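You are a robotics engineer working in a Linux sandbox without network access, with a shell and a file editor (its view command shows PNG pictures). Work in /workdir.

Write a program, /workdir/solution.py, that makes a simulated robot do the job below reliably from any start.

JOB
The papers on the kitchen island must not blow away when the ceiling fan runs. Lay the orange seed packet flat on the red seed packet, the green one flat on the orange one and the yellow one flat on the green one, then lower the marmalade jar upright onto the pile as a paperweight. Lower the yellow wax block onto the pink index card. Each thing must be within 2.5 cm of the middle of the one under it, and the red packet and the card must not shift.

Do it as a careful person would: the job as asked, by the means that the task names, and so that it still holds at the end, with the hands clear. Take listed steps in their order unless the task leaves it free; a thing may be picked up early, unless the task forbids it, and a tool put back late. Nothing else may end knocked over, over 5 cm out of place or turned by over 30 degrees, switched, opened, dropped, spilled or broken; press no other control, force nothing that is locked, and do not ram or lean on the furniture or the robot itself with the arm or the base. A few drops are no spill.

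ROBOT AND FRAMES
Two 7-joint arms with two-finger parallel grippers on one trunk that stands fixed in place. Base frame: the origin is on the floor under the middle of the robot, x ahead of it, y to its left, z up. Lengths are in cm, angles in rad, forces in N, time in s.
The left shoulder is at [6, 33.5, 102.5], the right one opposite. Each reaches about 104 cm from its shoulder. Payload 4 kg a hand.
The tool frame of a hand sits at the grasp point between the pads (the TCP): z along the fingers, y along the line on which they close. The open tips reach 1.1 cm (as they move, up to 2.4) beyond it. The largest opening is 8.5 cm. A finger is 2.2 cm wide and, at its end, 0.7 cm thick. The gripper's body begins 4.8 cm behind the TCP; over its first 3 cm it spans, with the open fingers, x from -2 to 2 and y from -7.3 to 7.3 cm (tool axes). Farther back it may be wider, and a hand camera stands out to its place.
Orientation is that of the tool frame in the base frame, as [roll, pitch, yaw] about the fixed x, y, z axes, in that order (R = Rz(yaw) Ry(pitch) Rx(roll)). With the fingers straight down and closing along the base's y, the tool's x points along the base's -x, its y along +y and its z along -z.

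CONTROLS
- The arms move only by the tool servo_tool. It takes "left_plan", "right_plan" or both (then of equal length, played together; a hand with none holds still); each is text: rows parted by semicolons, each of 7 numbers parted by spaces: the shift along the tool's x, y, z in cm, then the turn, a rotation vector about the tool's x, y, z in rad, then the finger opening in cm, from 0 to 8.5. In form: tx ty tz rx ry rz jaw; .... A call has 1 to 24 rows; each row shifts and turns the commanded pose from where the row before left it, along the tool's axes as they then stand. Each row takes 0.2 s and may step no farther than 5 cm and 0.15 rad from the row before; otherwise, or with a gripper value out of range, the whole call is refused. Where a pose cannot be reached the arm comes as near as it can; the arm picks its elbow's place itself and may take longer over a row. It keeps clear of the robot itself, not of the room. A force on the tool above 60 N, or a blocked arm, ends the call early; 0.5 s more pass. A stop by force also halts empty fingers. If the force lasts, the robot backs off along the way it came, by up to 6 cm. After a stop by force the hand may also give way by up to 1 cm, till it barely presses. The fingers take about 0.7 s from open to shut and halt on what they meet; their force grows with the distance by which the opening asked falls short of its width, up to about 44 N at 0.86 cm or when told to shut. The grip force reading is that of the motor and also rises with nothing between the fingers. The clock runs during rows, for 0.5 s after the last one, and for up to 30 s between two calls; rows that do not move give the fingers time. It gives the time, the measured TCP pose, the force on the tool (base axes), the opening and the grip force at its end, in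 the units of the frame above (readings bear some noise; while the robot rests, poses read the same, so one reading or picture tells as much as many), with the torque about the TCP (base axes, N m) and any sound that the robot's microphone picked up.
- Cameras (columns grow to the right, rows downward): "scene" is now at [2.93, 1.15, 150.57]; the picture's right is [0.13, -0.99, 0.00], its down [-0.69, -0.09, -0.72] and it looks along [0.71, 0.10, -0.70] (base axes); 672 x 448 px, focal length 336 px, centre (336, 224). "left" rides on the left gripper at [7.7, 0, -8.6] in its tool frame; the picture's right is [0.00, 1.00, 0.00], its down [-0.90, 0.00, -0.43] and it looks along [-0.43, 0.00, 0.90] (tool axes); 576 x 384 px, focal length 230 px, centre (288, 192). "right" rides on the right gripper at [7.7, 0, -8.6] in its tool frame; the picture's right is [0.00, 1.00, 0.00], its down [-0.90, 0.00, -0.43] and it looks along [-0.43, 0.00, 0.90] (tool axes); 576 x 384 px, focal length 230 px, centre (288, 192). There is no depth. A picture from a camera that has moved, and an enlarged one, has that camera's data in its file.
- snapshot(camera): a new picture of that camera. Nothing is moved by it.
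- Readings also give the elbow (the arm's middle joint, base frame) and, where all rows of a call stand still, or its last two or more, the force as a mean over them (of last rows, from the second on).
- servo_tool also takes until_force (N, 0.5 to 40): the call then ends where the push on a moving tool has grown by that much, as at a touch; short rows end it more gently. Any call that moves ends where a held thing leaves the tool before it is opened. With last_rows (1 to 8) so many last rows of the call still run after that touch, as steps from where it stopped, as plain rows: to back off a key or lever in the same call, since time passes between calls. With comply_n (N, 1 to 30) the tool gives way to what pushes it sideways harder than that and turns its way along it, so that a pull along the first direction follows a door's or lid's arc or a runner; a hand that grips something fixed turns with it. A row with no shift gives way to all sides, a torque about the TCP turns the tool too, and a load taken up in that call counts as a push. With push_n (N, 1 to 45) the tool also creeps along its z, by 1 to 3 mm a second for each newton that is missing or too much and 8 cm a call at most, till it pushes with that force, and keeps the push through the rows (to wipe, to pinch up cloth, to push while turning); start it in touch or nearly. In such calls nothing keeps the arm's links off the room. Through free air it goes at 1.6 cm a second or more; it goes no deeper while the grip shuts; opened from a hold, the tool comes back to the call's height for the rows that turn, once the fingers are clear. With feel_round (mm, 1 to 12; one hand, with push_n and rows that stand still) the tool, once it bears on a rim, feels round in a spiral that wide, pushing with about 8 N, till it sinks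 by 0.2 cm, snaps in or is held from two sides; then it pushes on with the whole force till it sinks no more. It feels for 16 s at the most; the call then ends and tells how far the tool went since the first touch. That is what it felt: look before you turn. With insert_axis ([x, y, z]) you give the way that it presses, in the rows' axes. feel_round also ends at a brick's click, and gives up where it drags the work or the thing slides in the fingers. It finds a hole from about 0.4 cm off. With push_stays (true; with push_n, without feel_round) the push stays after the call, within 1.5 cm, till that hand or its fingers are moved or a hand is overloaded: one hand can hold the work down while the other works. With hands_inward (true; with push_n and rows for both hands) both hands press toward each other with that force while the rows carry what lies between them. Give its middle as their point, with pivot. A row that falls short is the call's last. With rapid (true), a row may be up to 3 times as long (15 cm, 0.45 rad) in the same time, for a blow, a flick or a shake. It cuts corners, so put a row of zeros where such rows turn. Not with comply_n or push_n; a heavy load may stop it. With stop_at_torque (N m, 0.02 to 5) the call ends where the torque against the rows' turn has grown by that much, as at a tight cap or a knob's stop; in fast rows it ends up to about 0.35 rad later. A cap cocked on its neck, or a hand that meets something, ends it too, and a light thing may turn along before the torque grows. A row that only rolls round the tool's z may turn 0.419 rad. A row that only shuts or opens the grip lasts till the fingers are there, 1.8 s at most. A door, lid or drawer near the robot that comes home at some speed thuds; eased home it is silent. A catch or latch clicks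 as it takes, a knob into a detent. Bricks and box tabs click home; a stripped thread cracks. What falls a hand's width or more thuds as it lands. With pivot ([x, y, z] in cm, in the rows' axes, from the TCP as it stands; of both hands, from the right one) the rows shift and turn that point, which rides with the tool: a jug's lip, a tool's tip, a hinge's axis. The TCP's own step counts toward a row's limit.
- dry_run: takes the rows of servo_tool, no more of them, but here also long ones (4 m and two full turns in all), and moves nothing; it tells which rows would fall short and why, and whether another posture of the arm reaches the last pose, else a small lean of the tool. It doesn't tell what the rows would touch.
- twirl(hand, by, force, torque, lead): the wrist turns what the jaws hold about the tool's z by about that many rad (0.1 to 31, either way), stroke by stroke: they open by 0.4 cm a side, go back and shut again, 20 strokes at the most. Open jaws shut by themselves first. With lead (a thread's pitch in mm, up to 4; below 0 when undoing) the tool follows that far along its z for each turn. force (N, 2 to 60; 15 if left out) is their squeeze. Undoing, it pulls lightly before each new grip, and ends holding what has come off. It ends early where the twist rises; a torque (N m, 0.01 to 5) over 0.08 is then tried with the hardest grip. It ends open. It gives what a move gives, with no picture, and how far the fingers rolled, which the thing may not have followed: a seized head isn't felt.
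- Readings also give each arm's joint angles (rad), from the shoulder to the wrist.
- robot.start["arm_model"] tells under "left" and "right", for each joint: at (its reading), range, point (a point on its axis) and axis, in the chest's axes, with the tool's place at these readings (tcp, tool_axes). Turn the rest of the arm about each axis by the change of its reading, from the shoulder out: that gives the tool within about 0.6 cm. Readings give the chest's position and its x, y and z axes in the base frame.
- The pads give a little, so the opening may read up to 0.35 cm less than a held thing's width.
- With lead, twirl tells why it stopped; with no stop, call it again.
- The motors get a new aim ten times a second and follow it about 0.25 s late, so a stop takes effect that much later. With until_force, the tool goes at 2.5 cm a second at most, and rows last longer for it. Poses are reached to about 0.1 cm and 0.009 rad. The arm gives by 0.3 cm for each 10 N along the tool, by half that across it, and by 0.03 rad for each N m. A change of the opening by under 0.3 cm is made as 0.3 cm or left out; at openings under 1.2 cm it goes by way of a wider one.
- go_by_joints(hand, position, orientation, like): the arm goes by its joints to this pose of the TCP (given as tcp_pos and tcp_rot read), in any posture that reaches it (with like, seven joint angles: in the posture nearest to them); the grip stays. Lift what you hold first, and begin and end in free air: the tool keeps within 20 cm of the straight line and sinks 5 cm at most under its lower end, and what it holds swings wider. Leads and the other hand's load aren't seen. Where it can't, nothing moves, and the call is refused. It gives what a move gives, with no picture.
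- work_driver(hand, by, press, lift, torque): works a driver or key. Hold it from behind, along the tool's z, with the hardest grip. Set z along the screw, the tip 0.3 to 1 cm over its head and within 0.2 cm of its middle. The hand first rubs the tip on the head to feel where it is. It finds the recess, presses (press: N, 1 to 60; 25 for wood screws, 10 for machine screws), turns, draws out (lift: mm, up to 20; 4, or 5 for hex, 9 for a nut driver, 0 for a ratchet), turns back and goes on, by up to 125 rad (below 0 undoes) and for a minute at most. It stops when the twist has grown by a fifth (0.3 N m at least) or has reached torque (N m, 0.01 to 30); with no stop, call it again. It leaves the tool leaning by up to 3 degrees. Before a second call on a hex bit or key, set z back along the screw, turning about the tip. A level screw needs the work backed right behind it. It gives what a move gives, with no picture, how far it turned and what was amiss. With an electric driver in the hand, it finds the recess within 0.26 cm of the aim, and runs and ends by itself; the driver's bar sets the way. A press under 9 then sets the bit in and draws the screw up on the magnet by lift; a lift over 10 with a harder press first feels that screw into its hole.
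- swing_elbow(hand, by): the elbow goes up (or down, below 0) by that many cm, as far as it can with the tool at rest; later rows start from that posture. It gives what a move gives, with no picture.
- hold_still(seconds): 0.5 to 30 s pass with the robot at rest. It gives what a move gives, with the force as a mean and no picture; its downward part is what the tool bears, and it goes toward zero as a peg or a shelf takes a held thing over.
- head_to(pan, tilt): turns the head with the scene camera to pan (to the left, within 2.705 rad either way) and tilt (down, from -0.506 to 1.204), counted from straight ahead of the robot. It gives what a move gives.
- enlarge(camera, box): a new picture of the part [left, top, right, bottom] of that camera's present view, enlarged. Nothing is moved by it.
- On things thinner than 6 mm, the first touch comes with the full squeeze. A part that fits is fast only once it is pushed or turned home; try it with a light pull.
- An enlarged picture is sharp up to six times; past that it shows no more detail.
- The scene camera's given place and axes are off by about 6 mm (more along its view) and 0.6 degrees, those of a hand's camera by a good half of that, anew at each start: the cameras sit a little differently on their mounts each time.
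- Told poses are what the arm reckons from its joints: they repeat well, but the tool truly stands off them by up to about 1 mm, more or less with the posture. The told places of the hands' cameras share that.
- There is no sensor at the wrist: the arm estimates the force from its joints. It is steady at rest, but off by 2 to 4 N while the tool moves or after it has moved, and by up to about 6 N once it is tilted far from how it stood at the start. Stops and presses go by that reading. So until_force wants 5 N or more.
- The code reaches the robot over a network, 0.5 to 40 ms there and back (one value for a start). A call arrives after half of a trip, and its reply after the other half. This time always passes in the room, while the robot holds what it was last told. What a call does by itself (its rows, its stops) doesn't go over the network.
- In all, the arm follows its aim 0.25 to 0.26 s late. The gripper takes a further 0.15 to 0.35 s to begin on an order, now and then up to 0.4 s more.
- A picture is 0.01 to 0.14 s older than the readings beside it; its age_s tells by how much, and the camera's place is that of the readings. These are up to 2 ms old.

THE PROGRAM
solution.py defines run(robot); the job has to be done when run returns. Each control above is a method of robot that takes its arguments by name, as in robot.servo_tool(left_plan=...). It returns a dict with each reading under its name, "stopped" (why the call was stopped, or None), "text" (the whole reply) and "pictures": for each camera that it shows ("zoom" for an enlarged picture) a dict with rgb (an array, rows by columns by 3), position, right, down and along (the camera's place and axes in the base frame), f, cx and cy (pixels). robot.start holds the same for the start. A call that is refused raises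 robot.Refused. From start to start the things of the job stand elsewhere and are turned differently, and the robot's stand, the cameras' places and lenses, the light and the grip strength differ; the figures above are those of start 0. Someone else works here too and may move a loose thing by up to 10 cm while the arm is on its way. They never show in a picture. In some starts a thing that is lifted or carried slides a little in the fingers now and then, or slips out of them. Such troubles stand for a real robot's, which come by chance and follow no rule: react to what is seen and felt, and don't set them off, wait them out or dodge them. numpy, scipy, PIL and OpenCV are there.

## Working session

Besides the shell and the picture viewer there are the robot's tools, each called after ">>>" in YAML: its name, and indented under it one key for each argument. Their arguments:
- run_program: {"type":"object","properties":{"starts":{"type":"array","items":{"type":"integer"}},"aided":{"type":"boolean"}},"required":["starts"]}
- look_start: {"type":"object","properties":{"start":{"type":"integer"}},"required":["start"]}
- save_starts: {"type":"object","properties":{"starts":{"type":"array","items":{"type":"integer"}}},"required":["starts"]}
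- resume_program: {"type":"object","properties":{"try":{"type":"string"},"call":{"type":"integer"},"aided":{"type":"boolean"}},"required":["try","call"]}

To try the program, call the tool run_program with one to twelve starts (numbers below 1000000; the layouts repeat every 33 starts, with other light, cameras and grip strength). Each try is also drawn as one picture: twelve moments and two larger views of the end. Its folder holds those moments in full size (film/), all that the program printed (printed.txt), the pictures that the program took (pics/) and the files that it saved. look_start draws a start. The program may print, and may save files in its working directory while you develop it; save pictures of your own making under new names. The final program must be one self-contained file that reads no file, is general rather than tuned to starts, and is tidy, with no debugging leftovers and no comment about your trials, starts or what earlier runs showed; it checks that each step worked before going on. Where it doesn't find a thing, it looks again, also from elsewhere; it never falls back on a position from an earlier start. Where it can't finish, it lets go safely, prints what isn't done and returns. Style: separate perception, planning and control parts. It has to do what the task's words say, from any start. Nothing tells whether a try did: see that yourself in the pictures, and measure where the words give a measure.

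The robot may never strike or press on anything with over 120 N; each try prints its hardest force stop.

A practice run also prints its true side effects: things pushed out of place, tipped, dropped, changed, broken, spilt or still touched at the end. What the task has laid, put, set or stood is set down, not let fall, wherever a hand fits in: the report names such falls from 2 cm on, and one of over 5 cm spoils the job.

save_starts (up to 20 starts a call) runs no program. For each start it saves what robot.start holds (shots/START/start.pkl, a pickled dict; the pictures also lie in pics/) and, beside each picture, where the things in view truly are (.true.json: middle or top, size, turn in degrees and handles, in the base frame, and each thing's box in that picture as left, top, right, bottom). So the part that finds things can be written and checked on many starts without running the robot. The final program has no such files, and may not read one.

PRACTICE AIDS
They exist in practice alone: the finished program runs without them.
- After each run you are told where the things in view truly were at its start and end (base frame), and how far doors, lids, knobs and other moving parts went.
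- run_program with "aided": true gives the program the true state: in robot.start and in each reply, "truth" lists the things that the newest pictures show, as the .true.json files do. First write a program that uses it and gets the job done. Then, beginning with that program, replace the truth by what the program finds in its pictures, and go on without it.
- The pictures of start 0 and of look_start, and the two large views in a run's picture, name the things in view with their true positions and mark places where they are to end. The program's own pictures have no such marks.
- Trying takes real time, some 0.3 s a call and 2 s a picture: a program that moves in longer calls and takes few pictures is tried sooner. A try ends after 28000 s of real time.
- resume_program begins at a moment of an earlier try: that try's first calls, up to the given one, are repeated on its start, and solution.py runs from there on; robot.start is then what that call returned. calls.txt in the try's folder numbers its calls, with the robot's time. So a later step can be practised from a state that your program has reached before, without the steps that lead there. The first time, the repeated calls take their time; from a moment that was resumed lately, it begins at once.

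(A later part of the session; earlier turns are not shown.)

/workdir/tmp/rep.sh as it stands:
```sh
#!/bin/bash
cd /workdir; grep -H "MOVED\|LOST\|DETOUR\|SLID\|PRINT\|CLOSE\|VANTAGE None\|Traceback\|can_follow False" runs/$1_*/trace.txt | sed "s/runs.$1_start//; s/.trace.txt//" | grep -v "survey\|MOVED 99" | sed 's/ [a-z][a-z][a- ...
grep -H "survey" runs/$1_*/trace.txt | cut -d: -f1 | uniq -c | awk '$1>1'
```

```bash
cd /workdir; tmp/rep.sh 016; echo; grep -A62 "ADVANCE yellow" runs/016_start150/trace.txt | grep -v "look\|jump\|can_f" | cut -c1-150 | head -90
```

```text
124:  68.6 VANTAGE None
133:  91.1 look #16 l gre*(0.3) MOVED 7.4 [70.99 13.13] z0.1 
137:  84.4 PRINT Setback: the green packet slipped out of the fingers
137:  87.4 look #17 l gre*(0.2) MOVED 3.7 [77.96 33.47] z0.1
137: 118.8 CLOSE 1.3 yellow packet (78.55 20.25 3.69 h0 t15)
137: 121.7 CLOSE 1.2 yellow packet (78.69 20.16 3.69 h0 t15)
137: 122.9 CLOSE 1.2 yellow packet (78.69 20.16 3.69 h0 t15)
137: 127.2 CLOSE 1.2 yellow packet (78.69 20.16 0.89 h0 t15)
137: 129.3 CLOSE 1.2 yellow packet (78.69 20.16 0.89 h0 t15)
137: 130.3 CLOSE 1.1 yellow packet (76.43 20.11 5.20 h2 t15)
137: 151.0 look #31 l mar*(0.1) MOVED 5.1 [80.74  9.63] z0.1 
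138: 107.1 look #21 r yel*(0.3) MOVED 1.1 [78.46 -0.74] z0.1 
138: 119.4 CLOSE 0.5 yellow packet (84.20 -0.97 1.09 h0 t35)
138: 120.5 CLOSE 0.4 yellow packet (84.20 -0.97 3.29 h0 t35)
138: 200.9 look #34 r wax*(0.2) MOVED 7.2 [71.52 -8.69] z0.1 
139: 234.1 PRINT Setback: the wax block slipped out of the fingers
139: 238.3 look #36 r wax*(0.2) MOVED 3.1 [ 74.86 -24.32] z0.0
140:  64.1 look #13 l ora*(0.4) MOVED 6.7 [58.69 14.42] z0.0 
143: 144.1 PRINT Setback: the yellow packet slipped out of the fingers
143: 147.7 look #25 r yel*(0.2) MOVED 6.3 [ 78.19 -16.51] z0.0
143: 198.2 PRINT Setback: the marmalade jar slid down in the fingers
143: 218.4 PRINT Setback: the marmalade jar slid down in the fingers
143: 224.4 look #38 l mar*(0.1) MOVED 1.0 [90.1  25.52] z0.0
150:  74.7 PRINT Setback: the orange packet slipped out of the fingers
150:  78.4 look #15 l ora*(0.2) MOVED 2.1 [56.56 31.99] z0.5
150: 152.5 PRINT Setback: the yellow packet slipped out of the fingers
150: 156.5 look #31 l yel*(0.2) MOVED 6.8 [52.89 -7.72] z0.1
150: 172.6 PRINT Setback: the yellow packet slipped out of the fingers
150: 175.9 look #35 l yel*(0.2) MOVED 2.7 [52.77 -5.8 ] z0.1
150: 191.1 PRINT Setback: the yellow packet slipped out of the fingers
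150: 194.3 look #39 l yel*(0.2) MOVED 6.6 [50.75 -0.75] z0.1
150: 210.3 PRINT Setback: the yellow packet slipped out of the fingers
150: 213.5 look #43 l yel*(0.2) MOVED 3.8 [46.37 12.76] z0.1
150: 228.2 PRINT Setback: the yellow packet slipped out of the fingers
150: 231.2 look #47 l yel*(0.2) MOVED 3.3 [47.1 13.7] z0.1
150: 276.7 PRINT Setback: the marmalade jar slid down in the fingers
151:  58.9 look #10 l ora*(0.1) MOVED 8.6 [62.24 24.11] z0.0 
151: 170.4 PRINT Setback: the marmalade jar slid down in the fingers
151: 175.9 look #31 l mar*(0.1) MOVED 1.4 [63.09  6.52] z0.0
151: 194.4 PRINT Setback: the marmalade jar slid down in the fingers
      2 runs/016_start138/trace.txt
      2 runs/016_start140/trace.txt
      2 runs/016_start150/trace.txt

 134.5 ADVANCE yellow packet | ora 0.13 z0.4 gre 0.21 z0.8 yel 29.94 z0.0 | [76.94 -0.62] [57.98 22.54]
 139.5 glide 1 l (76.76 -0.74 3.86 h-0 t30) err [ 0.02 -0.05 -0.03] F [1.0, -0.1, -0.3] w 8.51 g 0 
 139.5 line_up yellow packet (76.87 -0.67 1.66 h-0 t30) cost 2.3 level 0.0
 140.8 glide 1 l (76.87 -0.67 3.86 h-0 t30) err [-0.02  0.03  0.03] F [0.1, -0.3, -0.2] w 8.51 g 0 
 145.2 feel_down False low 1.06 l (76.87 -0.67 1.06 h-0 t30) err [ 0.07 -0.02  0.31] F [-0.1, 0.8, 3.7] w 8.51 g 1
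 147.3 set_jaws 6.8 l (76.87 -0.67 1.06 h-0 t30) err [ 0.09 -0.11  0.67] F [-2.5, 0.9, 8.1] w 7.49 g 18
 148.2 glide 1 l (76.87 -0.67 3.26 h-0 t30) err [ 0.11 -0.01 -0.  ] F [-1.3, 0.3, -1.5] w 7.49 g 17 
 148.2 check_load yellow packet off [-0.16 -0.02] turn 0 drop 1.78
 148.2 VANTAGE [-5.2  3. ] share 0.55
 152.5 glide 3 l (53.67 -1.03 5.35 h-19 t30) err [0. 0. 0.] F [0.7, 0.2, -1.5] w 6.84 g 0 stopped in row 18 (left hand): the held thing left the tool;
 152.5 PRINT Setback: the yellow packet slipped out of the fingers
 154.4 set_jaws 8.5 l (53.67 -1.03 5.35 h-19 t30) err [0.01 0.   0.01] F [2.1, 0.3, -0.8] w 8.51 g 0
 156.5 glide 1 l (48.44 2.76 18.10 h-36 t17) err [ 0.04 -0.04 -0.08] F [0.7, 0.6, -1.5] w 8.51 g 0 
 156.5 ADVANCE yellow packet | ora 0.13 z0.4 gre 0.27 z0.8 yel 30.40 z0.0 | [52.89 -7.72] [58.   22.24]
 158.7 glide 1 l (47.43 -2.92 18.10 h-41 t20) err [0.04 0.07 0.07] F [1.0, 0.3, -0.4] w 8.51 g 0 
 160.9 glide 1 l (52.86 -7.77 3.45 h-12 t0) err [-0.01  0.   -0.01] F [0.0, 1.4, 0.3] w 8.51 g 0 
 160.9 line_up yellow packet (53.04 -7.76 1.25 h-12 t0) cost 0.9 level 0.0
 162.1 glide 1 l (53.04 -7.76 3.45 h-12 t0) err [-0.    0.04  0.01] F [-1.4, 0.7, 0.4] w 8.51 g 0 
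 167.9 feel_down False low 0.65 l (53.04 -7.72 0.65 h-12 t0) err [ 0.   -0.01  0.34] F [-3.2, 1.2, 6.8] w 8.51 g 1
 170.0 set_jaws 6.8 l (53.04 -7.72 0.65 h-12 t0) err [ 0.09 -0.06  0.79] F [-2.9, -0.2, 10.3] w 7.52 g 18
 170.9 glide 1 l (53.04 -7.72 2.85 h-12 t0) err [ 0.03  0.01 -0.  ] F [-0.6, 1.4, -0.7] w 7.49 g 18 
 170.9 check_load yellow packet off [-0.16  0.01] turn -0 drop 1.42
 170.9 VANTAGE [-3.46 -2.  ] share 0.54
 172.6 glide 3 l (52.29 -3.24 4.95 h-18 t0) err [0. 0. 0.] F [0.0, -1.1, -0.7] w 6.84 g 0 stopped in row 4 (left hand): the held thing left the tool; 
 172.6 PRINT Setback: the yellow packet slipped out of the fingers
 174.5 set_jaws 8.5 l (52.29 -3.24 4.95 h-18 t0) err [-0.01  0.   -0.02] F [0.1, -1.2, -0.8] w 8.51 g 0
 175.9 glide 1 l (47.19 0.81 18.10 h-38 t17) err [-0.02  0.05  0.01] F [1.0, 0.9, -2.3] w 8.51 g 0 
 175.9 ADVANCE yellow packet | ora 0.13 z0.4 gre 0.29 z0.8 yel 28.49 z0.0 | [52.77 -5.8 ] [58.03 22.2 ]
 177.2 glide 1 l (47.44 -1.32 18.10 h-40 t19) err [-0.01 -0.05 -0.01] F [-1.2, -0.2, -0.6] w 8.51 g 0 
 179.3 glide 1 l (52.73 -5.80 3.45 h-12 t0) err [-0.03 -0.06 -0.06] F [0.4, -0.6, -0.3] w 8.51 g 0 
 179.3 line_up yellow packet (52.89 -5.78 1.25 h-12 t0) cost 0.9 level 0.0
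 180.5 glide 1 l (52.89 -5.78 3.45 h-12 t0) err [-0.02 -0.01 -0.05] F [0.3, -0.4, -1.2] w 8.51 g 0 
 186.1 feel_down False low 0.65 l (52.90 -5.81 0.65 h-12 t0) err [ 0.   -0.01  0.34] F [-1.0, 1.5, 4.2] w 8.51 g 0
 188.2 set_jaws 6.8 l (52.90 -5.81 0.65 h-12 t0) err [ 0.1  -0.01  0.76] F [-2.7, 1.9, 11.7] w 7.49 g 18
 189.1 glide 1 l (52.90 -5.81 2.85 h-12 t0) err [0.   0.07 0.02] F [0.8, -0.5, -1.0] w 7.49 g 18 
 189.1 check_load yellow packet off [-0.2  -0.02] turn -0 drop 1.43
 189.1 VANTAGE [-3.46 -2.  ] share 0.54
 191.1 glide 3 l (48.96 5.52 4.96 h-27 t0) err [0. 0. 0.] F [-0.4, 0.8, -0.6] w 6.80 g 0 stopped in row 7 (left hand): the held thing left the tool; t
 191.1 PRINT Setback: the yellow packet slipped out of the fingers
 193.0 set_jaws 8.5 l (48.96 5.52 4.96 h-27 t0) err [0. 0. 0.] F [-0.9, 0.8, 0.7] w 8.51 g 0
 194.3 glide 1 l (45.01 8.10 18.10 h-33 t12) err [-0.05  0.03  0.02] F [-2.1, 0.7, -2.0] w 8.51 g 0 
 194.3 ADVANCE yellow packet | ora 0.13 z0.4 gre 0.23 z0.8 yel 24.20 z0.0 | [50.75 -0.75] [57.97 22.35]
 195.7 glide 1 l (46.08 2.83 18.10 h-37 t15) err [ 0.02 -0.03 -0.  ] F [-1.6, 0.1, 1.0] w 8.51 g 0 
 197.6 glide 1 l (50.76 -0.83 3.45 h-19 t0) err [-0.01 -0.01 -0.01] F [-1.6, 0.9, -0.8] w 8.51 g 0 
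 197.6 line_up yellow packet (50.90 -0.78 1.25 h-19 t0) cost 0.8 level 0.0
 198.8 glide 1 l (50.90 -0.78 3.45 h-19 t0) err [-0.02 -0.04  0.04] F [-1.5, 1.0, 0.0] w 8.51 g 0 
 204.9 feel_down True low 0.65 l (50.88 -0.82 1.04 h-19 t0) err [0. 0. 0.] F [-1.1, 0.0, 0.2] w 8.51 g 0
 207.0 set_jaws 6.8 l (50.88 -0.82 1.04 h-19 t0) err [ 0.07 -0.03  0.4 ] F [-2.1, 0.6, 5.5] w 7.49 g 18
 207.9 glide 1 l (50.88 -0.82 3.24 h-19 t0) err [-0.02  0.02 -0.03] F [-0.4, 0.9, -0.6] w 7.49 g 18 
 207.9 check_load yellow packet off [-0.01  0.01] turn -0 drop 1.42
 207.9 VANTAGE [-3.46 -2.  ] share 0.54
 210.3 glide 3 l (48.87 15.66 4.86 h-41 t0) err [0. 0. 0.] F [0.4, 0.4, -1.0] w 6.84 g 0 stopped in row 9 (left hand): the held thing left the tool; t
 210.3 PRINT Setback: the yellow packet slipped out of the fingers
 212.2 set_jaws 8.5 l (48.87 15.66 4.86 h-41 t0) err [0.   0.01 0.  ] F [0.3, -0.4, -1.3] w 8.51 g 0
 213.5 glide 1 l (45.53 17.05 18.10 h-23 t8) err [0.04 0.04 0.06] F [0.2, -0.4, -1.3] w 8.51 g 0 
 213.5 ADVANCE yellow packet | ora 0.13 z0.4 gre 0.21 z0.8 yel 15.11 z0.0 | [46.37 12.76] [57.96 22.46]
 214.7 glide 1 l (43.37 14.30 18.10 h-27 t7) err [0.   0.07 0.05] F [-1.4, 0.7, 0.6] w 8.51 g 0 
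 216.7 glide 1 l (46.36 12.66 3.45 h-38 t0) err [ 0.    0.02 -0.04] F [-0.1, 1.5, 0.3] w 8.51 g 0 
 216.7 line_up yellow packet (46.44 12.66 1.25 h-38 t0) cost 0.6 level 0.0
 217.9 glide 1 l (46.44 12.66 3.45 h-38 t0) err [-0.    0.03 -0.01] F [0.2, 1.4, -0.4] w 8.51 g 0 
 223.7 feel_down True low 0.65 l (46.40 12.68 1.03 h-38 t0) err [0. 0. 0.] F [-0.6, -0.1, -0.3] w 8.51 g 0
 225.6 set_jaws 6.8 l (46.40 12.68 1.03 h-38 t0) err [ 0.05 -0.05  0.4 ] F [-1.2, -1.3, 6.8] w 7.49 g 18
 226.6 glide 1 l (46.40 12.68 3.23 h-38 t0) err [ 0.01 -0.01  0.01] F [-1.1, 0.1, -0.9] w 7.49 g 18 
 226.6 check_load yellow packet off [-0.1  -0.04] turn -0 drop 1.42
 226.6 VANTAGE [-3.46 -2.  ] share 0.54
 228.2 glide 2 l (49.06 16.38 4.92 h-43 t0) err [0. 0. 0.] F [-1.7, 0.3, 0.7] w 6.38 g 0 stopped in row 4 (left hand): the held thing left the tool; t
 228.2 PRINT Setback: the yellow packet slipped out of the fingers
 229.9 set_jaws 8.5 l (49.06 16.38 4.92 h-43 t0) err [ 0.   -0.01  0.01] F [-2.1, 0.2, -0.1] w 8.47 g 0
 231.2 glide 1 l (45.72 17.71 18.10 h-22 t8) err [ 0.02  0.07 -0.01] F [0.7, 0.0, -0.8] w 8.47 g 0 
 231.2 ADVANCE yellow packet | ora 0.13 z0.4 gre 0.19 z0.8 yel 13.98 z0.0 | [47.1 13.7] [57.98 22.48]
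 232.4 glide 1 l (44.01 15.19 18.10 h-26 t8) err [-0.    0.07 -0.06] F [0.5, -0.5, 0.5] w 8.47 g 0 
 234.3 glide 1 l (47.08 13.63 3.45 h-39 t0) err [-0.04 -0.01 -0.  ] F [0.6, 0.9, -0.6] w 8.47 g 0 
 234.3 line_up yellow packet (47.20 13.62 1.25 h-40 t0) cost 0.6 level 0.0
 235.6 glide 1 l (47.20 13.62 3.45 h-40 t0) err [-0.05  0.03  0.03] F [-0.7, 1.5, -0.3] w 8.47 g 0 
 241.6 feel_down True low 0.65 l (47.20 13.64 1.04 h-40 t0) err [0. 0. 0.] F [-0.1, 0.4, 1.6] w 8.47 g 0
 243.7 set_jaws 6.8 l (47.20 13.64 1.04 h-40 t0) err [ 0.09 -0.04  0.4 ] F [0.1, 2.3, 6.9] w 7.49 g 18
 244.6 glide 1 l (47.20 13.64 3.24 h-40 t0) err [-0.06  0.01 -0.08] F [0.3, -2.2, 0.4] w 7.49 g 17 
 244.6 check_load yellow packet off [-0.07  0.01] turn -0 drop 1.42
 244.6 VANTAGE [-3.46 -2.  ] share 0.54
 247.0 glide 2 l (54.56 23.67 4.92 h-52 t0) err [ 0.02  0.03 -0.09] F [-1.4, -0.2, -1.4] w 7.49 g 18 
 247.0 check_load yellow packet off [ 0.04 -0.  ] turn -0 drop 1.42
 248.3 glide 2 l (57.94 22.52 4.92 h-52 t0) err [ 0.   -0.08 -0.16] F [1.3, 1.2, 0.1] w 7.49 g 18 
 248.3 check_load yellow packet off [0.03 0.  ] turn -0 drop 1.42
 249.3 glide 1 l (57.94 22.51 4.92 h-52 t0) err [ 0.01 -0.05 -0.13] F [1.2, 1.2, 0.1] w 7.49 g 18 
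 254.1 feel_down True low 1.92 l (57.98 22.40 2.62 h-52 t0) err [0. 0. 0.] F [-0.9, 0.0, 3.9] w 7.49 g 18
 254.9 glide 1 l (57.98 22.40 2.74 h-52 t0) err [-0.06  0.13 -0.05] F [-1.3, 0.3, 1.1] w 7.49 g 18 
 256.9 set_jaws 8.5 l (57.98 22.40 2.74 h-52 t0) err [-0.05  0.12 -0.04] F [-1.4, 0.3, 1.2] w 8.51 g 0
 257.8 glide 1 l (57.98 22.40 4.65 h-52 t0) err [-0.07  0.07 -0.07] F [-1.3, -0.1, -1.6] w 8.51 g 0 
 259.6 glide 1 l (52.94 23.48 18.10 h-12 t13) err [-0.    0.14 -0.01] F [-0.9, -0.6, -2.3] w 8.51 g 0 
 259.6 ADVANCE marmalade jar | ora 0.13 z0.4 gre 0.21 z0.8 yel 0.14 z1.2 mar 24.05 z0.0 | [81.34 17.26] [57.89 22.6 ]
```

```bash
cd /workdir; grep -A62 "ADVANCE marm" runs/016_start151/trace.txt | grep -v "look\|jump\|can_f" | cut -c1-130 | head -75
```

```text
 151.9 ADVANCE marmalade jar | ora 0.19 z0.4 gre 0.16 z0.8 yel 0.21 z1.2 mar 25.50 z0.0 | [66.56  2.42] [41.83  8.65]
 155.8 glide 1 l (66.55 2.38 12.71 h-30 t15) err [-0.04  0.03 -0.  ] F [0.6, 0.4, -1.4] w 8.51 g 0 
 155.8 line_up marmalade jar (66.62 2.34 6.51 h-30 t15) cost 1.2 level 6.5
 157.0 glide 1 l (66.62 2.34 12.71 h-30 t15) err [-0.01  0.05 -0.04] F [-0.7, 0.7, -0.6] w 8.51 g 0 
 160.7 feel_down False low 6.51 l (66.62 2.34 6.51 h-30 t15) err [0.03 0.04 0.03] F [0.5, 0.4, 0.9] w 8.51 g 0
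 162.8 set_jaws 5.0 l (66.62 2.34 6.51 h-30 t15) err [-0.   -0.02  0.07] F [0.3, -0.4, 1.3] w 6.60 g 33
 164.1 glide 3 l (66.62 2.34 8.71 h-30 t15) err [-0.06  0.05  0.06] F [0.2, 0.2, -5.1] w 6.60 g 32 
 164.1 check_load marmalade jar off [-0.01  0.  ] turn 0 drop 6.57
 164.1 VANTAGE [-2.    3.46] share 0.58
 165.7 glide 3 l (65.95 3.05 10.38 h-30 t15) err [-0.05 -0.01  0.05] F [0.7, -0.3, -4.3] w 6.60 g 33 
 167.0 glide 3 l (63.95 5.19 10.38 h-30 t15) err [0.02 0.02 0.04] F [0.9, -0.5, -4.2] w 6.60 g 32 
 169.0 glide 3 l (61.95 7.33 10.38 h-30 t15) err [ 0.01 -0.07  0.14] F [0.9, -1.8, 2.5] w 5.83 g 32 
 170.4 feel_down True low 6.58 l (61.96 7.26 10.52 h-30 t15) err [0. 0. 0.] F [0.0, 0.1, 1.4] w 5.83 g 32
 170.4 PRINT Setback: the marmalade jar slid down in the fingers
 171.8 feel_down True low 8.52 l (61.96 7.26 10.51 h-30 t15) err [0. 0. 0.] F [0.1, -0.1, 0.9] w 5.83 g 32
 173.9 set_jaws 8.5 l (61.96 7.26 10.51 h-30 t15) err [ 0.01  0.05 -0.01] F [0.5, 0.7, 0.6] w 8.51 g 0
 174.8 glide 1 l (61.96 7.26 12.71 h-30 t15) err [-0.04  0.06 -0.04] F [1.5, 0.0, -0.8] w 8.51 g 0 
 175.9 glide 1 l (55.51 10.29 18.01 h-25 t19) err [-0.03  0.06 -0.04] F [-0.4, -0.2, -0.4] w 8.51 g 0 
 175.9 ADVANCE marmalade jar | ora 0.19 z0.4 gre 0.16 z0.8 yel 0.07 z1.2 mar 21.23 z0.0 | [63.09  6.52] [41.96  8.58]
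 179.3 glide 1 l (63.07 6.52 12.64 h-90 t10) err [-0.08  0.07 -0.06] F [1.3, 0.5, -0.6] w 8.51 g 0 
 179.3 line_up marmalade jar (63.23 6.57 6.51 h-90 t10) cost 1.0 level 6.5
 180.5 glide 1 l (63.23 6.57 12.64 h-90 t10) err [-0.02 -0.01 -0.01] F [0.3, 1.6, 0.1] w 8.51 g 0 
 184.2 feel_down False low 6.51 l (63.23 6.57 6.51 h-90 t10) err [-0.03  0.1  -0.1 ] F [1.2, 1.9, -0.2] w 8.51 g 0
 186.3 set_jaws 5.0 l (63.23 6.57 6.51 h-90 t10) err [-0.04  0.1  -0.08] F [1.1, 1.9, 0.4] w 6.80 g 32
 187.7 glide 3 l (63.23 6.57 8.71 h-90 t10) err [ 0.02  0.13 -0.15] F [0.1, 1.2, -3.4] w 6.80 g 33 
 187.7 check_load marmalade jar off [0.1 0. ] turn 0 drop 6.42
 187.7 VANTAGE [-2.    3.46] share 0.62
 189.2 glide 3 l (62.56 7.29 10.23 h-90 t10) err [-0.04  0.13 -0.13] F [0.5, 0.6, -4.0] w 6.80 g 32 
 190.5 glide 3 l (60.54 9.45 10.23 h-90 t10) err [-0.06  0.08 -0.13] F [0.5, 0.8, -4.3] w 6.80 g 33 
 191.8 glide 3 l (58.53 11.61 10.23 h-90 t10) err [ 0.    0.12 -0.16] F [0.3, 0.1, -3.8] w 6.80 g 33 
 193.1 glide 3 l (56.52 13.88 10.25 h-90 t10) err [0. 0. 0.] F [0.8, 0.5, 1.5] w 5.81 g 23 stopped in row 4 (left hand): the held 
 194.4 feel_down True low 6.43 l (56.51 13.88 10.25 h-90 t10) err [0. 0. 0.] F [0.6, 0.1, -0.3] w 5.81 g 32
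 194.4 PRINT Setback: the marmalade jar slid down in the fingers
 195.6 feel_down True low 8.25 l (56.51 13.88 10.25 h-90 t10) err [0. 0. 0.] F [0.4, 0.1, -0.4] w 5.81 g 33
 197.8 set_jaws 8.5 l (56.51 13.88 10.25 h-90 t10) err [-0.01  0.01  0.  ] F [0.4, 0.2, -0.6] w 8.51 g 0
 198.7 glide 1 l (56.51 13.88 12.64 h-90 t10) err [-0.02  0.03 -0.03] F [-0.1, 0.6, -1.0] w 8.51 g 0 
 201.2 glide 1 l (51.49 15.83 18.01 h-21 t14) err [-0.08 -0.04 -0.07] F [1.7, 0.5, -0.5] w 8.51 g 0 
 201.2 ADVANCE marmalade jar | ora 0.19 z0.4 gre 0.16 z0.8 yel 0.06 z1.2 mar 15.09 z0.0 | [56.43 12.98] [41.98  8.63]
 205.1 glide 1 l (56.43 12.99 12.46 h-105 t0) err [ 0.03 -0.03 -0.04] F [-0.3, 0.7, -0.1] w 8.51 g 0 
 205.1 line_up marmalade jar (56.67 13.09 6.51 h-105 t0) cost 0.6 level 6.5
 206.3 glide 1 l (56.67 13.09 12.46 h-105 t0) err [ 0.01 -0.05 -0.05] F [-0.7, -1.1, 0.1] w 8.51 g 0 
 209.8 feel_down False low 6.51 l (56.67 13.09 6.51 h-105 t0) err [ 0.02  0.02 -0.12] F [-0.2, 1.1, 0.1] w 8.51 g 0
 212.1 set_jaws 5.0 l (56.67 13.09 6.51 h-105 t0) err [ 0.    0.02 -0.09] F [-1.8, 0.8, 0.7] w 6.51 g 33
 213.4 glide 3 l (56.67 13.09 8.71 h-105 t0) err [ 0.01 -0.02 -0.1 ] F [0.1, -0.4, -4.5] w 6.51 g 33 
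 213.4 check_load marmalade jar off [0.02 0.  ] turn 0 drop 6.41
 213.4 VANTAGE [-0.  0.] share 0.59
 214.9 glide 3 l (55.71 12.79 10.22 h-105 t0) err [-0.01 -0.05 -0.1 ] F [0.8, 0.7, -3.3] w 6.51 g 33 
 216.3 glide 3 l (52.85 11.91 10.22 h-105 t0) err [ 0.01 -0.02 -0.11] F [1.1, 0.6, -3.5] w 6.51 g 33 
 217.2 glide 1 l (51.90 11.62 10.22 h-105 t0) err [ 0.06 -0.06 -0.07] F [1.3, 0.8, -4.0] w 6.51 g 33 
 218.1 glide 1 l (50.95 11.32 10.22 h-105 t0) err [ 0.09 -0.04 -0.13] F [1.5, 0.7, -4.5] w 6.51 g 32 
 219.0 glide 1 l (49.99 11.03 10.22 h-105 t0) err [ 0.1  -0.05 -0.18] F [0.7, 1.0, -3.6] w 6.51 g 33 
 219.9 glide 1 l (49.04 10.73 10.22 h-105 t0) err [ 0.1   0.02 -0.12] F [1.0, 0.0, -4.3] w 6.51 g 32 
 220.9 glide 1 l (48.09 10.44 10.22 h-105 t0) err [ 0.08  0.   -0.19] F [0.0, 0.6, -2.6] w 6.51 g 34 
 221.8 glide 1 l (47.13 10.14 10.22 h-105 t0) err [ 0.02 -0.03 -0.15] F [-0.1, -0.4, -2.9] w 6.51 g 33 
 222.7 glide 1 l (46.18 9.85 10.22 h-105 t0) err [ 0.13 -0.02 -0.19] F [-0.4, 1.1, -2.7] w 6.51 g 33 
 223.6 glide 1 l (45.23 9.55 10.22 h-105 t0) err [ 0.1  -0.06 -0.12] F [0.4, 0.7, -3.8] w 6.51 g 33 
 224.6 glide 1 l (44.28 9.26 10.22 h-105 t0) err [ 0.06 -0.08 -0.16] F [-0.4, 0.2, -4.1] w 6.51 g 33 
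 225.5 glide 1 l (43.32 8.97 10.22 h-105 t0) err [ 0.08 -0.06 -0.24] F [0.7, -0.8, -3.2] w 6.51 g 33 
 226.4 glide 1 l (42.37 8.67 10.22 h-105 t0) err [ 0.15 -0.07 -0.14] F [0.5, 0.6, -3.9] w 6.51 g 33 
 226.4 check_load marmalade jar off [0.02 0.  ] turn 0 drop 6.41
 227.4 glide 1 l (42.04 8.65 10.22 h-105 t0) err [ 0.03 -0.09 -0.19] F [1.5, 0.3, -3.9] w 6.51 g 33 
 232.0 feel_down True low 6.02 l (42.20 8.53 7.94 h-105 t0) err [0. 0. 0.] F [0.2, 0.4, 0.1] w 6.51 g 33
 234.0 set_jaws 8.5 l (42.20 8.53 7.94 h-105 t0) err [-0.08 -0.01 -0.09] F [0.1, 0.3, 0.8] w 8.51 g 0
 235.5 glide 1 l (42.20 8.53 14.06 h-105 t0) err [-0.12  0.02 -0.1 ] F [-0.3, 1.1, -0.3] w 8.51 g 0 
 238.0 glide 1 l (39.69 10.26 18.01 h-35 t6) err [-0.15  0.02 -0.18] F [0.2, 0.2, -1.0] w 8.51 g 0 
 239.4 ADVANCE wax block | ora 0.19 z0.4 gre 0.16 z0.8 yel 0.10 z1.2 mar 0.32 z1.6 wax 20.87 z0.0 | [ 31.72 -36.86] [ 33.07 -16.03
 248.6 glide 1 r (31.74 -37.10 5.56 h1 t0) err [0.01 0.05 0.01] F [1.0, -1.2, 0.5] w 8.51 g 0 
 248.6 line_up wax block (31.74 -37.03 2.52 h1 t0) cost 1.0 level 0.5
 249.7 glide 1 r (31.74 -37.03 5.56 h1 t0) err [ 0.01 -0.03  0.03] F [1.0, -1.0, 0.4] w 8.51 g 0 
 251.8 feel_down False low 2.52 r (31.74 -37.03 2.52 h1 t0) err [ 0.01  0.01 -0.03] F [-0.1, -0.8, 1.3] w 8.51 g 0
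 254.0 set_jaws 4.4 r (31.74 -37.03 2.52 h1 t0) err [0.   0.01 0.07] F [0.8, -0.2, 1.3] w 5.61 g 32
 254.9 glide 1 r (31.74 -37.03 4.72 h1 t0) err [-0.06  0.04  0.04] F [-0.4, 0.7, -2.4] w 5.61 g 33 
 254.9 check_load wax block off [0.03 0.01] turn -1 drop 2.58
 254.9 VANTAGE [-2.   -3.46] share 0.56
 259.0 glide 3 r (35.70 -19.38 6.39 h67 t0) err [ 0.02 -0.02 -0.02] F [1.5, -0.9, -1.0] w 5.61 g 33 
```

```bash
cd /workdir; awk '$1>116 && $1<153' runs/016_start137/trace.txt | grep -v CLOSE | cut -c1-150; echo; awk '$1>98 && $1<125' runs/016_start138/trace.txt | cut -c1-150; echo; for d in runs/009_* runs/014_* runs/016_*; do echo -n "$(basename $d) "; echo -n "slips $(grep -c 'slipped\|slid' $d/printed.txt) g "; grep "set_jaws [0-7]" $d/trace.txt | awk '{printf "%s:%s ",$3,$NF}'; echo; done
```

```text
 117.0 glide 1 l (56.43 29.93 18.09 h-4 t15) err [-0.06 -0.02 -0.04] F [0.1, -0.1, 0.4] w 8.52 g 0 
 117.0 look #23 l mar(0.1) wax(0.3) ind*(0.3) red(0.2) yel*(0.4) ora(0.2) gre*(0.2)
 117.0 ADVANCE yellow packet | ora 0.28 z0.4 gre 0.14 z0.8 yel 18.76 z0.0 | [78.53 20.39] [62.18 29.59]
 118.8 jump l (69.68 21.99 18.09 h-10 t25) err [ 0.09 -0.05 -0.03] F [1.5, 0.5, 1.3] w 8.52 g 0
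 118.8 look #24 l mar*(0.2) wax*(0.3) ind*(0.3) red(0.2) yel*(0.2) ora(0.2) gre*(0.3)
 121.7 glide 1 l (78.55 20.25 3.69 h0 t15) err [0.06 0.05 0.03] F [-0.5, 1.2, -0.2] w 8.52 g 0 
 121.7 look #25 l mar(0.2) wax(0.3) ind(0.3) red(0.2) yel*(0.1) ora(0.2) gre(0.3)
 121.7 can_follow True 
 121.7 line_up yellow packet (78.69 20.16 1.49 h0 t15) cost 3.4 level 0.0
 122.9 glide 1 l (78.69 20.16 3.69 h0 t15) err [-0.02  0.01 -0.04] F [-0.2, 1.1, 0.0] w 8.52 g 0 
 127.2 feel_down False low 0.89 l (78.69 20.16 0.89 h0 t15) err [0.04 0.   0.49] F [-0.4, 1.3, 5.1] w 8.52 g 0
 129.3 set_jaws 6.8 l (78.69 20.16 0.89 h0 t15) err [0.07 0.   0.91] F [-0.9, 1.7, 9.8] w 7.48 g 34
 130.3 glide 1 l (78.69 20.16 3.09 h0 t15) err [-0.05  0.01  0.03] F [0.2, 1.8, -0.4] w 7.48 g 34 
 130.3 look #26 l mar(0.2) wax(0.3) ind(0.3) red(0.2) yel*(0.1) ora(0.2) gre(0.3)
 130.3 check_load yellow packet off [-0. -0.] turn -0 drop 1.71
 130.3 VANTAGE [-3.46 -2.  ] share 0.51
 133.6 glide 3 l (59.62 26.45 5.20 h19 t15) err [-0.04  0.06  0.03] F [-0.1, 0.0, 0.3] w 7.48 g 34 
 133.6 look #27 l mar(0.2) wax(0.3) ind(0.3) red(0.2) yel*(0.1) ora(0.2) gre*(0.2)
 133.6 check_load yellow packet off [-0.03 -0.  ] turn -0 drop 1.71
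 134.9 glide 2 l (62.19 29.44 5.20 h19 t15) err [-0.05  0.02  0.05] F [-0.8, -0.2, 0.3] w 7.48 g 34 
 134.9 look #28 l mar(0.2) wax(0.3) ind(0.3) red(0.2) yel*(0.1) ora(0.2) gre(0.2)
 134.9 check_load yellow packet off [-0.03  0.02] turn -0 drop 1.71
 135.9 glide 1 l (62.20 29.42 5.20 h19 t15) err [-0.07  0.03  0.07] F [-0.8, -0.2, 0.3] w 7.48 g 34 
 141.1 feel_down True low 2.20 l (62.24 29.45 2.95 h19 t15) err [0. 0. 0.] F [-1.4, 0.6, 2.0] w 7.48 g 35
 141.8 glide 1 l (62.24 29.45 3.07 h19 t15) err [-0.01  0.   -0.1 ] F [-1.2, 0.7, 0.8] w 7.48 g 34 
 143.7 set_jaws 8.5 l (62.24 29.45 3.07 h19 t15) err [-0.01  0.   -0.1 ] F [-1.3, 0.7, -0.2] w 8.52 g 0
 144.6 glide 1 l (62.24 29.45 4.89 h19 t15) err [-0.05 -0.01 -0.06] F [0.2, -1.2, -0.9] w 8.52 g 0 
 146.0 glide 1 l (56.37 29.87 18.09 h-4 t15) err [-0.1  -0.01 -0.1 ] F [1.4, -0.6, 0.1] w 8.52 g 0 
 146.0 look #29 l mar(0.2) wax(0.3) ind*(0.3) red(0.2) ora(0.2) gre(0.2) yel*(0.2)
 146.0 ADVANCE marmalade jar | ora 0.28 z0.4 gre 0.20 z0.8 yel 0.11 z1.2 mar 25.57 z0.0 | [75.94  8.01] [62.07 29.48]
 148.6 jump l (67.49 11.09 18.09 h-20 t25) err [ 0.01  0.09 -0.  ] F [-0.5, 0.8, 0.6] w 8.52 g 0
 148.6 look #30 l mar*(0.1) wax*(0.3) ind*(0.3) red(0.2) ora(0.2) gre(0.2) yel(0.2)
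 151.0 glide 1 l (75.87 8.02 12.91 h-30 t25) err [-0.01 -0.03  0.01] F [1.1, 0.5, 1.4] w 8.52 g 0 
 151.0 look #31 l mar*(0.1) MOVED 5.1 [80.74  9.63] z0.1 wax*(0.2) ind(0.3) red(0.2) ora(0.2) gre(0.2) yel(0.2)
 152.8 glide 1 l (80.74 9.63 12.95 h-15 t30) err [-0.01 -0.04  0.09] F [0.6, -1.0, 0.6] w 8.52 g 0 
 152.8 look #32 l mar*(0.1) wax*(0.3) ind(0.3) red(0.2) ora(0.2) gre(0.2) yel(0.2)
 152.8 can_follow True 
 152.8 line_up marmalade jar (80.83 9.63 6.59 h-15 t30) cost 1.7 level 6.5

 102.3 jump l (24.00 66.00 24.10 h57 t0) err [ 0.02 -0.02 -0.01] F [-0.8, -0.1, 0.7] w 8.47 g 0
 107.1 jump r (54.01 1.01 18.10 h36 t23) err [-0.04  0.03  0.02] F [-1.0, 0.8, -0.1] w 8.50 g 0
 107.1 look #21 r wax*(0.3) ind*(0.2) red(0.2) yel*(0.3) MOVED 1.1 [78.46 -0.74] z0.1 mar*(0.1) ora(0.2) gre*(0.2)
 109.3 jump r (71.25 -4.79 18.10 h24 t25) err [ 0.   -0.05 -0.1 ] F [-0.9, 1.2, -0.1] w 8.50 g 0
 109.3 look #22 r wax*(0.2) ind*(0.4) red(0.2) yel*(0.2) mar*(0.2) ora(0.2) gre*(0.3)
 111.6 glide 1 r (83.87 -0.85 3.89 h-0 t35) err [-0.02 -0.01  0.02] F [0.3, 0.4, 1.7] w 8.50 g 0 
 111.6 look #23 r wax(0.2) ind(0.4) red(0.2) yel*(0.2) mar(0.2) ora(0.2) gre(0.3)
 111.6 can_follow True 
 111.6 line_up yellow packet (84.20 -0.97 1.69 h0 t35) cost 6.4 level 0.0
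 112.9 glide 1 r (84.20 -0.97 3.89 h0 t35) err [-0.02 -0.07 -0.01] F [0.5, 0.9, -1.4] w 8.50 g 0 
 117.2 feel_down False low 1.09 r (84.20 -0.97 1.09 h0 t35) err [ 0.07 -0.    0.27] F [0.7, 1.3, 1.8] w 8.50 g 1
 119.4 set_jaws 6.8 r (84.20 -0.97 1.09 h0 t35) err [0.05 0.07 0.63] F [-2.2, 1.0, 5.0] w 7.49 g 32
 119.4 CLOSE 0.5 yellow packet (84.20 -0.97 1.09 h0 t35)
 120.5 glide 1 r (84.20 -0.97 3.29 h0 t35) err [0.08 0.02 0.08] F [-1.0, 1.5, -1.4] w 7.49 g 32 
 120.5 look #24 r wax(0.2) ind(0.4) red(0.2) yel*(0.3) mar(0.2) ora(0.2) gre(0.3)
 120.5 check_load yellow packet off [-4.94  0.  ] turn 0 drop 1.79
 120.5 VANTAGE [-6. -0.] share 0.47
 120.5 CLOSE 0.4 yellow packet (84.20 -0.97 3.29 h0 t35)

009_start69 slips 0 g 6.8:21 6.8:21 6.8:23 5.0:36 4.4:36 
009_start70 slips 3 g 6.8:27 6.8:27 6.8:28 3.0:0 6.8:27 5.0:45 4.4:45 4.4:45 4.4:44 
009_start72 slips 0 g 6.8:40 6.8:41 6.8:40 5.0:41 4.4:42 
009_start75 slips 0 g 6.8:18 6.8:18 6.8:18 5.0:23 4.4:23 
009_start77 slips 0 g 6.8:41 6.8:41 6.8:41 5.0:42 4.4:42 
009_start86 slips 0 g 6.8:24 6.8:24 6.8:24 5.0:41 4.4:40 
009_start91 slips 0 g 6.8:40 6.8:40 6.8:41 5.0:42 4.4:41 
009_start94 slips 3 g 6.8:22 6.8:23 5.0:38 6.8:23 6.8:23 6.8:22 6.8:22 5.0:38 4.4:38 
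014_start101 slips 1 g 6.8:22 6.8:19 6.8:22 6.8:23 5.0:33 4.4:33 
014_start102 slips 0 g 6.8:25 6.8:26 6.8:26 5.0:33 4.4:33 
014_start114 slips 1 g 6.8:36 6.8:36 6.8:36 6.8:36 5.0:37 4.4:37 
014_start121 slips 0 g 6.8:21 6.8:21 6.8:21 5.0:22 4.4:21 
014_start124 slips 0 g 6.8:27 6.8:27 6.8:27 5.0:28 4.4:28 
014_start127 slips 0 g 6.8:31 5.0:39 6.8:24 6.8:27 5.0:39 4.4:39 
016_start124 slips 0 g 6.8:27 6.8:27 6.8:27 5.0:28 4.4:28 
016_start133 slips 0 g 6.8:21 6.8:22 6.8:21 5.0:22 4.4:22 
016_start137 slips 1 g 6.8:34 6.8:34 6.8:35 6.8:34 5.0:44 4.4:44 
016_start138 slips 0 g 6.8:32 6.8:32 6.8:32 5.0:33 4.4:34 
016_start139 slips 1 g 6.8:19 6.8:19 6.8:21 5.0:33 4.4:32 4.4:33 
016_start140 slips 0 g 6.8:20 6.8:20 6.8:19 5.0:32 4.4:32 
016_start142 slips 0 g 6.8:19 6.8:19 6.8:18 5.0:32 4.4:31 
016_start143 slips 3 g 6.8:27 6.8:27 6.8:27 6.8:26 5.0:28 5.0:28 5.0:28 4.4:28 
016_start145 slips 0 g 6.8:24 6.8:24 6.8:25 5.0:40 4.4:41 
016_start149 slips 0 g 6.8:29 6.8:29 6.8:29 5.0:38 4.4:38 
016_start150 slips 7 g 6.8:18 6.8:17 6.8:17 6.8:18 6.8:18 6.8:18 6.8:18 6.8:18 6.8:18 5.0:30 5.0:30 4.4:30 
016_start151 slips 2 g 6.8:23 6.8:19 6.8:23 5.0:33 5.0:32 5.0:33 4.4:32 
```

```bash
cd /workdir; for s in 138 140 150; do echo == $s; grep "look\|survey\|ADVANCE" runs/016_start$s/trace.txt | sed 's/MOVED 99.0//g' | awk '/survey/{c++} {a[NR]=$0; if(c==2&&!n)n=NR} END{for(i=n-5;i<=n+2;i++)print a[i]}' | cut -c1-210; done
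```

```text
== 138




  19.5 survey #3 wax(5.7)  [67.36 -1.93] z0.0 ind(2.8)  [57.48 -1.41] z0.0 red(2.8)  [55.8  16.94] z0.0 ora(2.4)  [43.99 21.37] z0.0 gre(3.7)  [62.95 35.96] z0.0 yel(7.0)  [77.66 -0.64] z0.0
  19.5 survey #5 wax(5.7) ind(2.8) red(2.8) ora(2.4) gre(3.7) yel(7.0) mar(10.7)  [70.23  8.85] z0.0
  26.6 look #6 l wax*(0.3) ind*(0.2) red*(0.2) ora*(0.3) gre*(0.4) yel(7.0) mar*(0.3)
  28.3 look #7 l wax*(0.2) ind*(0.3) red*(0.2) ora*(0.3) gre*(0.4) yel*(0.4) mar*(0.1)
== 140




  18.3 survey #3 wax(4.2)  [ 74.86 -33.04] z0.0 ind(3.4)  [ 59.53 -30.67] z0.0 red(3.8)  [76.09 12.98] z0.0 ora(3.2)  [64.55 16.16] z0.0 gre(4.3)  [77.39 34.2 ] z0.0 yel(3.7)  [75.82 -7.88] z0.0
  18.3 survey #5 wax(4.2) ind(3.4) red(3.8) ora(3.2) gre(4.3) yel(3.7)
  25.2 look #6 l wax*(0.9) ind*(0.6) red*(0.2) ora*(0.3) gre*(0.6) yel*(0.2) mar*(0.6)  [88.73 11.56] z0.0
  27.7 look #7 l wax(0.9) ind(0.6) red*(0.4) ora*(0.2) gre*(0.4) yel(0.2) mar(0.6)
== 150




  18.9 survey #3 wax(4.2)  [ 81.67 -16.59] z0.0 ind(3.1)  [64.85  6.87] z0.0 red(3.0)  [58.01 22.55] z0.0 ora(3.4)  [55.76 44.03] z0.0 gre(3.9)  [71.9  32.31] z0.0 yel(3.8)  [77.27 -0.82] z0.0
  18.9 survey #5 wax(4.2) ind(3.1) red(3.0) ora(3.4) gre(3.9) yel(3.8)
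  25.6 look #6 l wax(4.2) ind*(0.2) red*(0.2) ora*(0.5) gre*(0.3) yel*(0.7)
  27.6 look #7 l wax(4.2) ind*(0.2) red*(0.2) ora*(0.2) gre*(0.3) yel(0.7)
```

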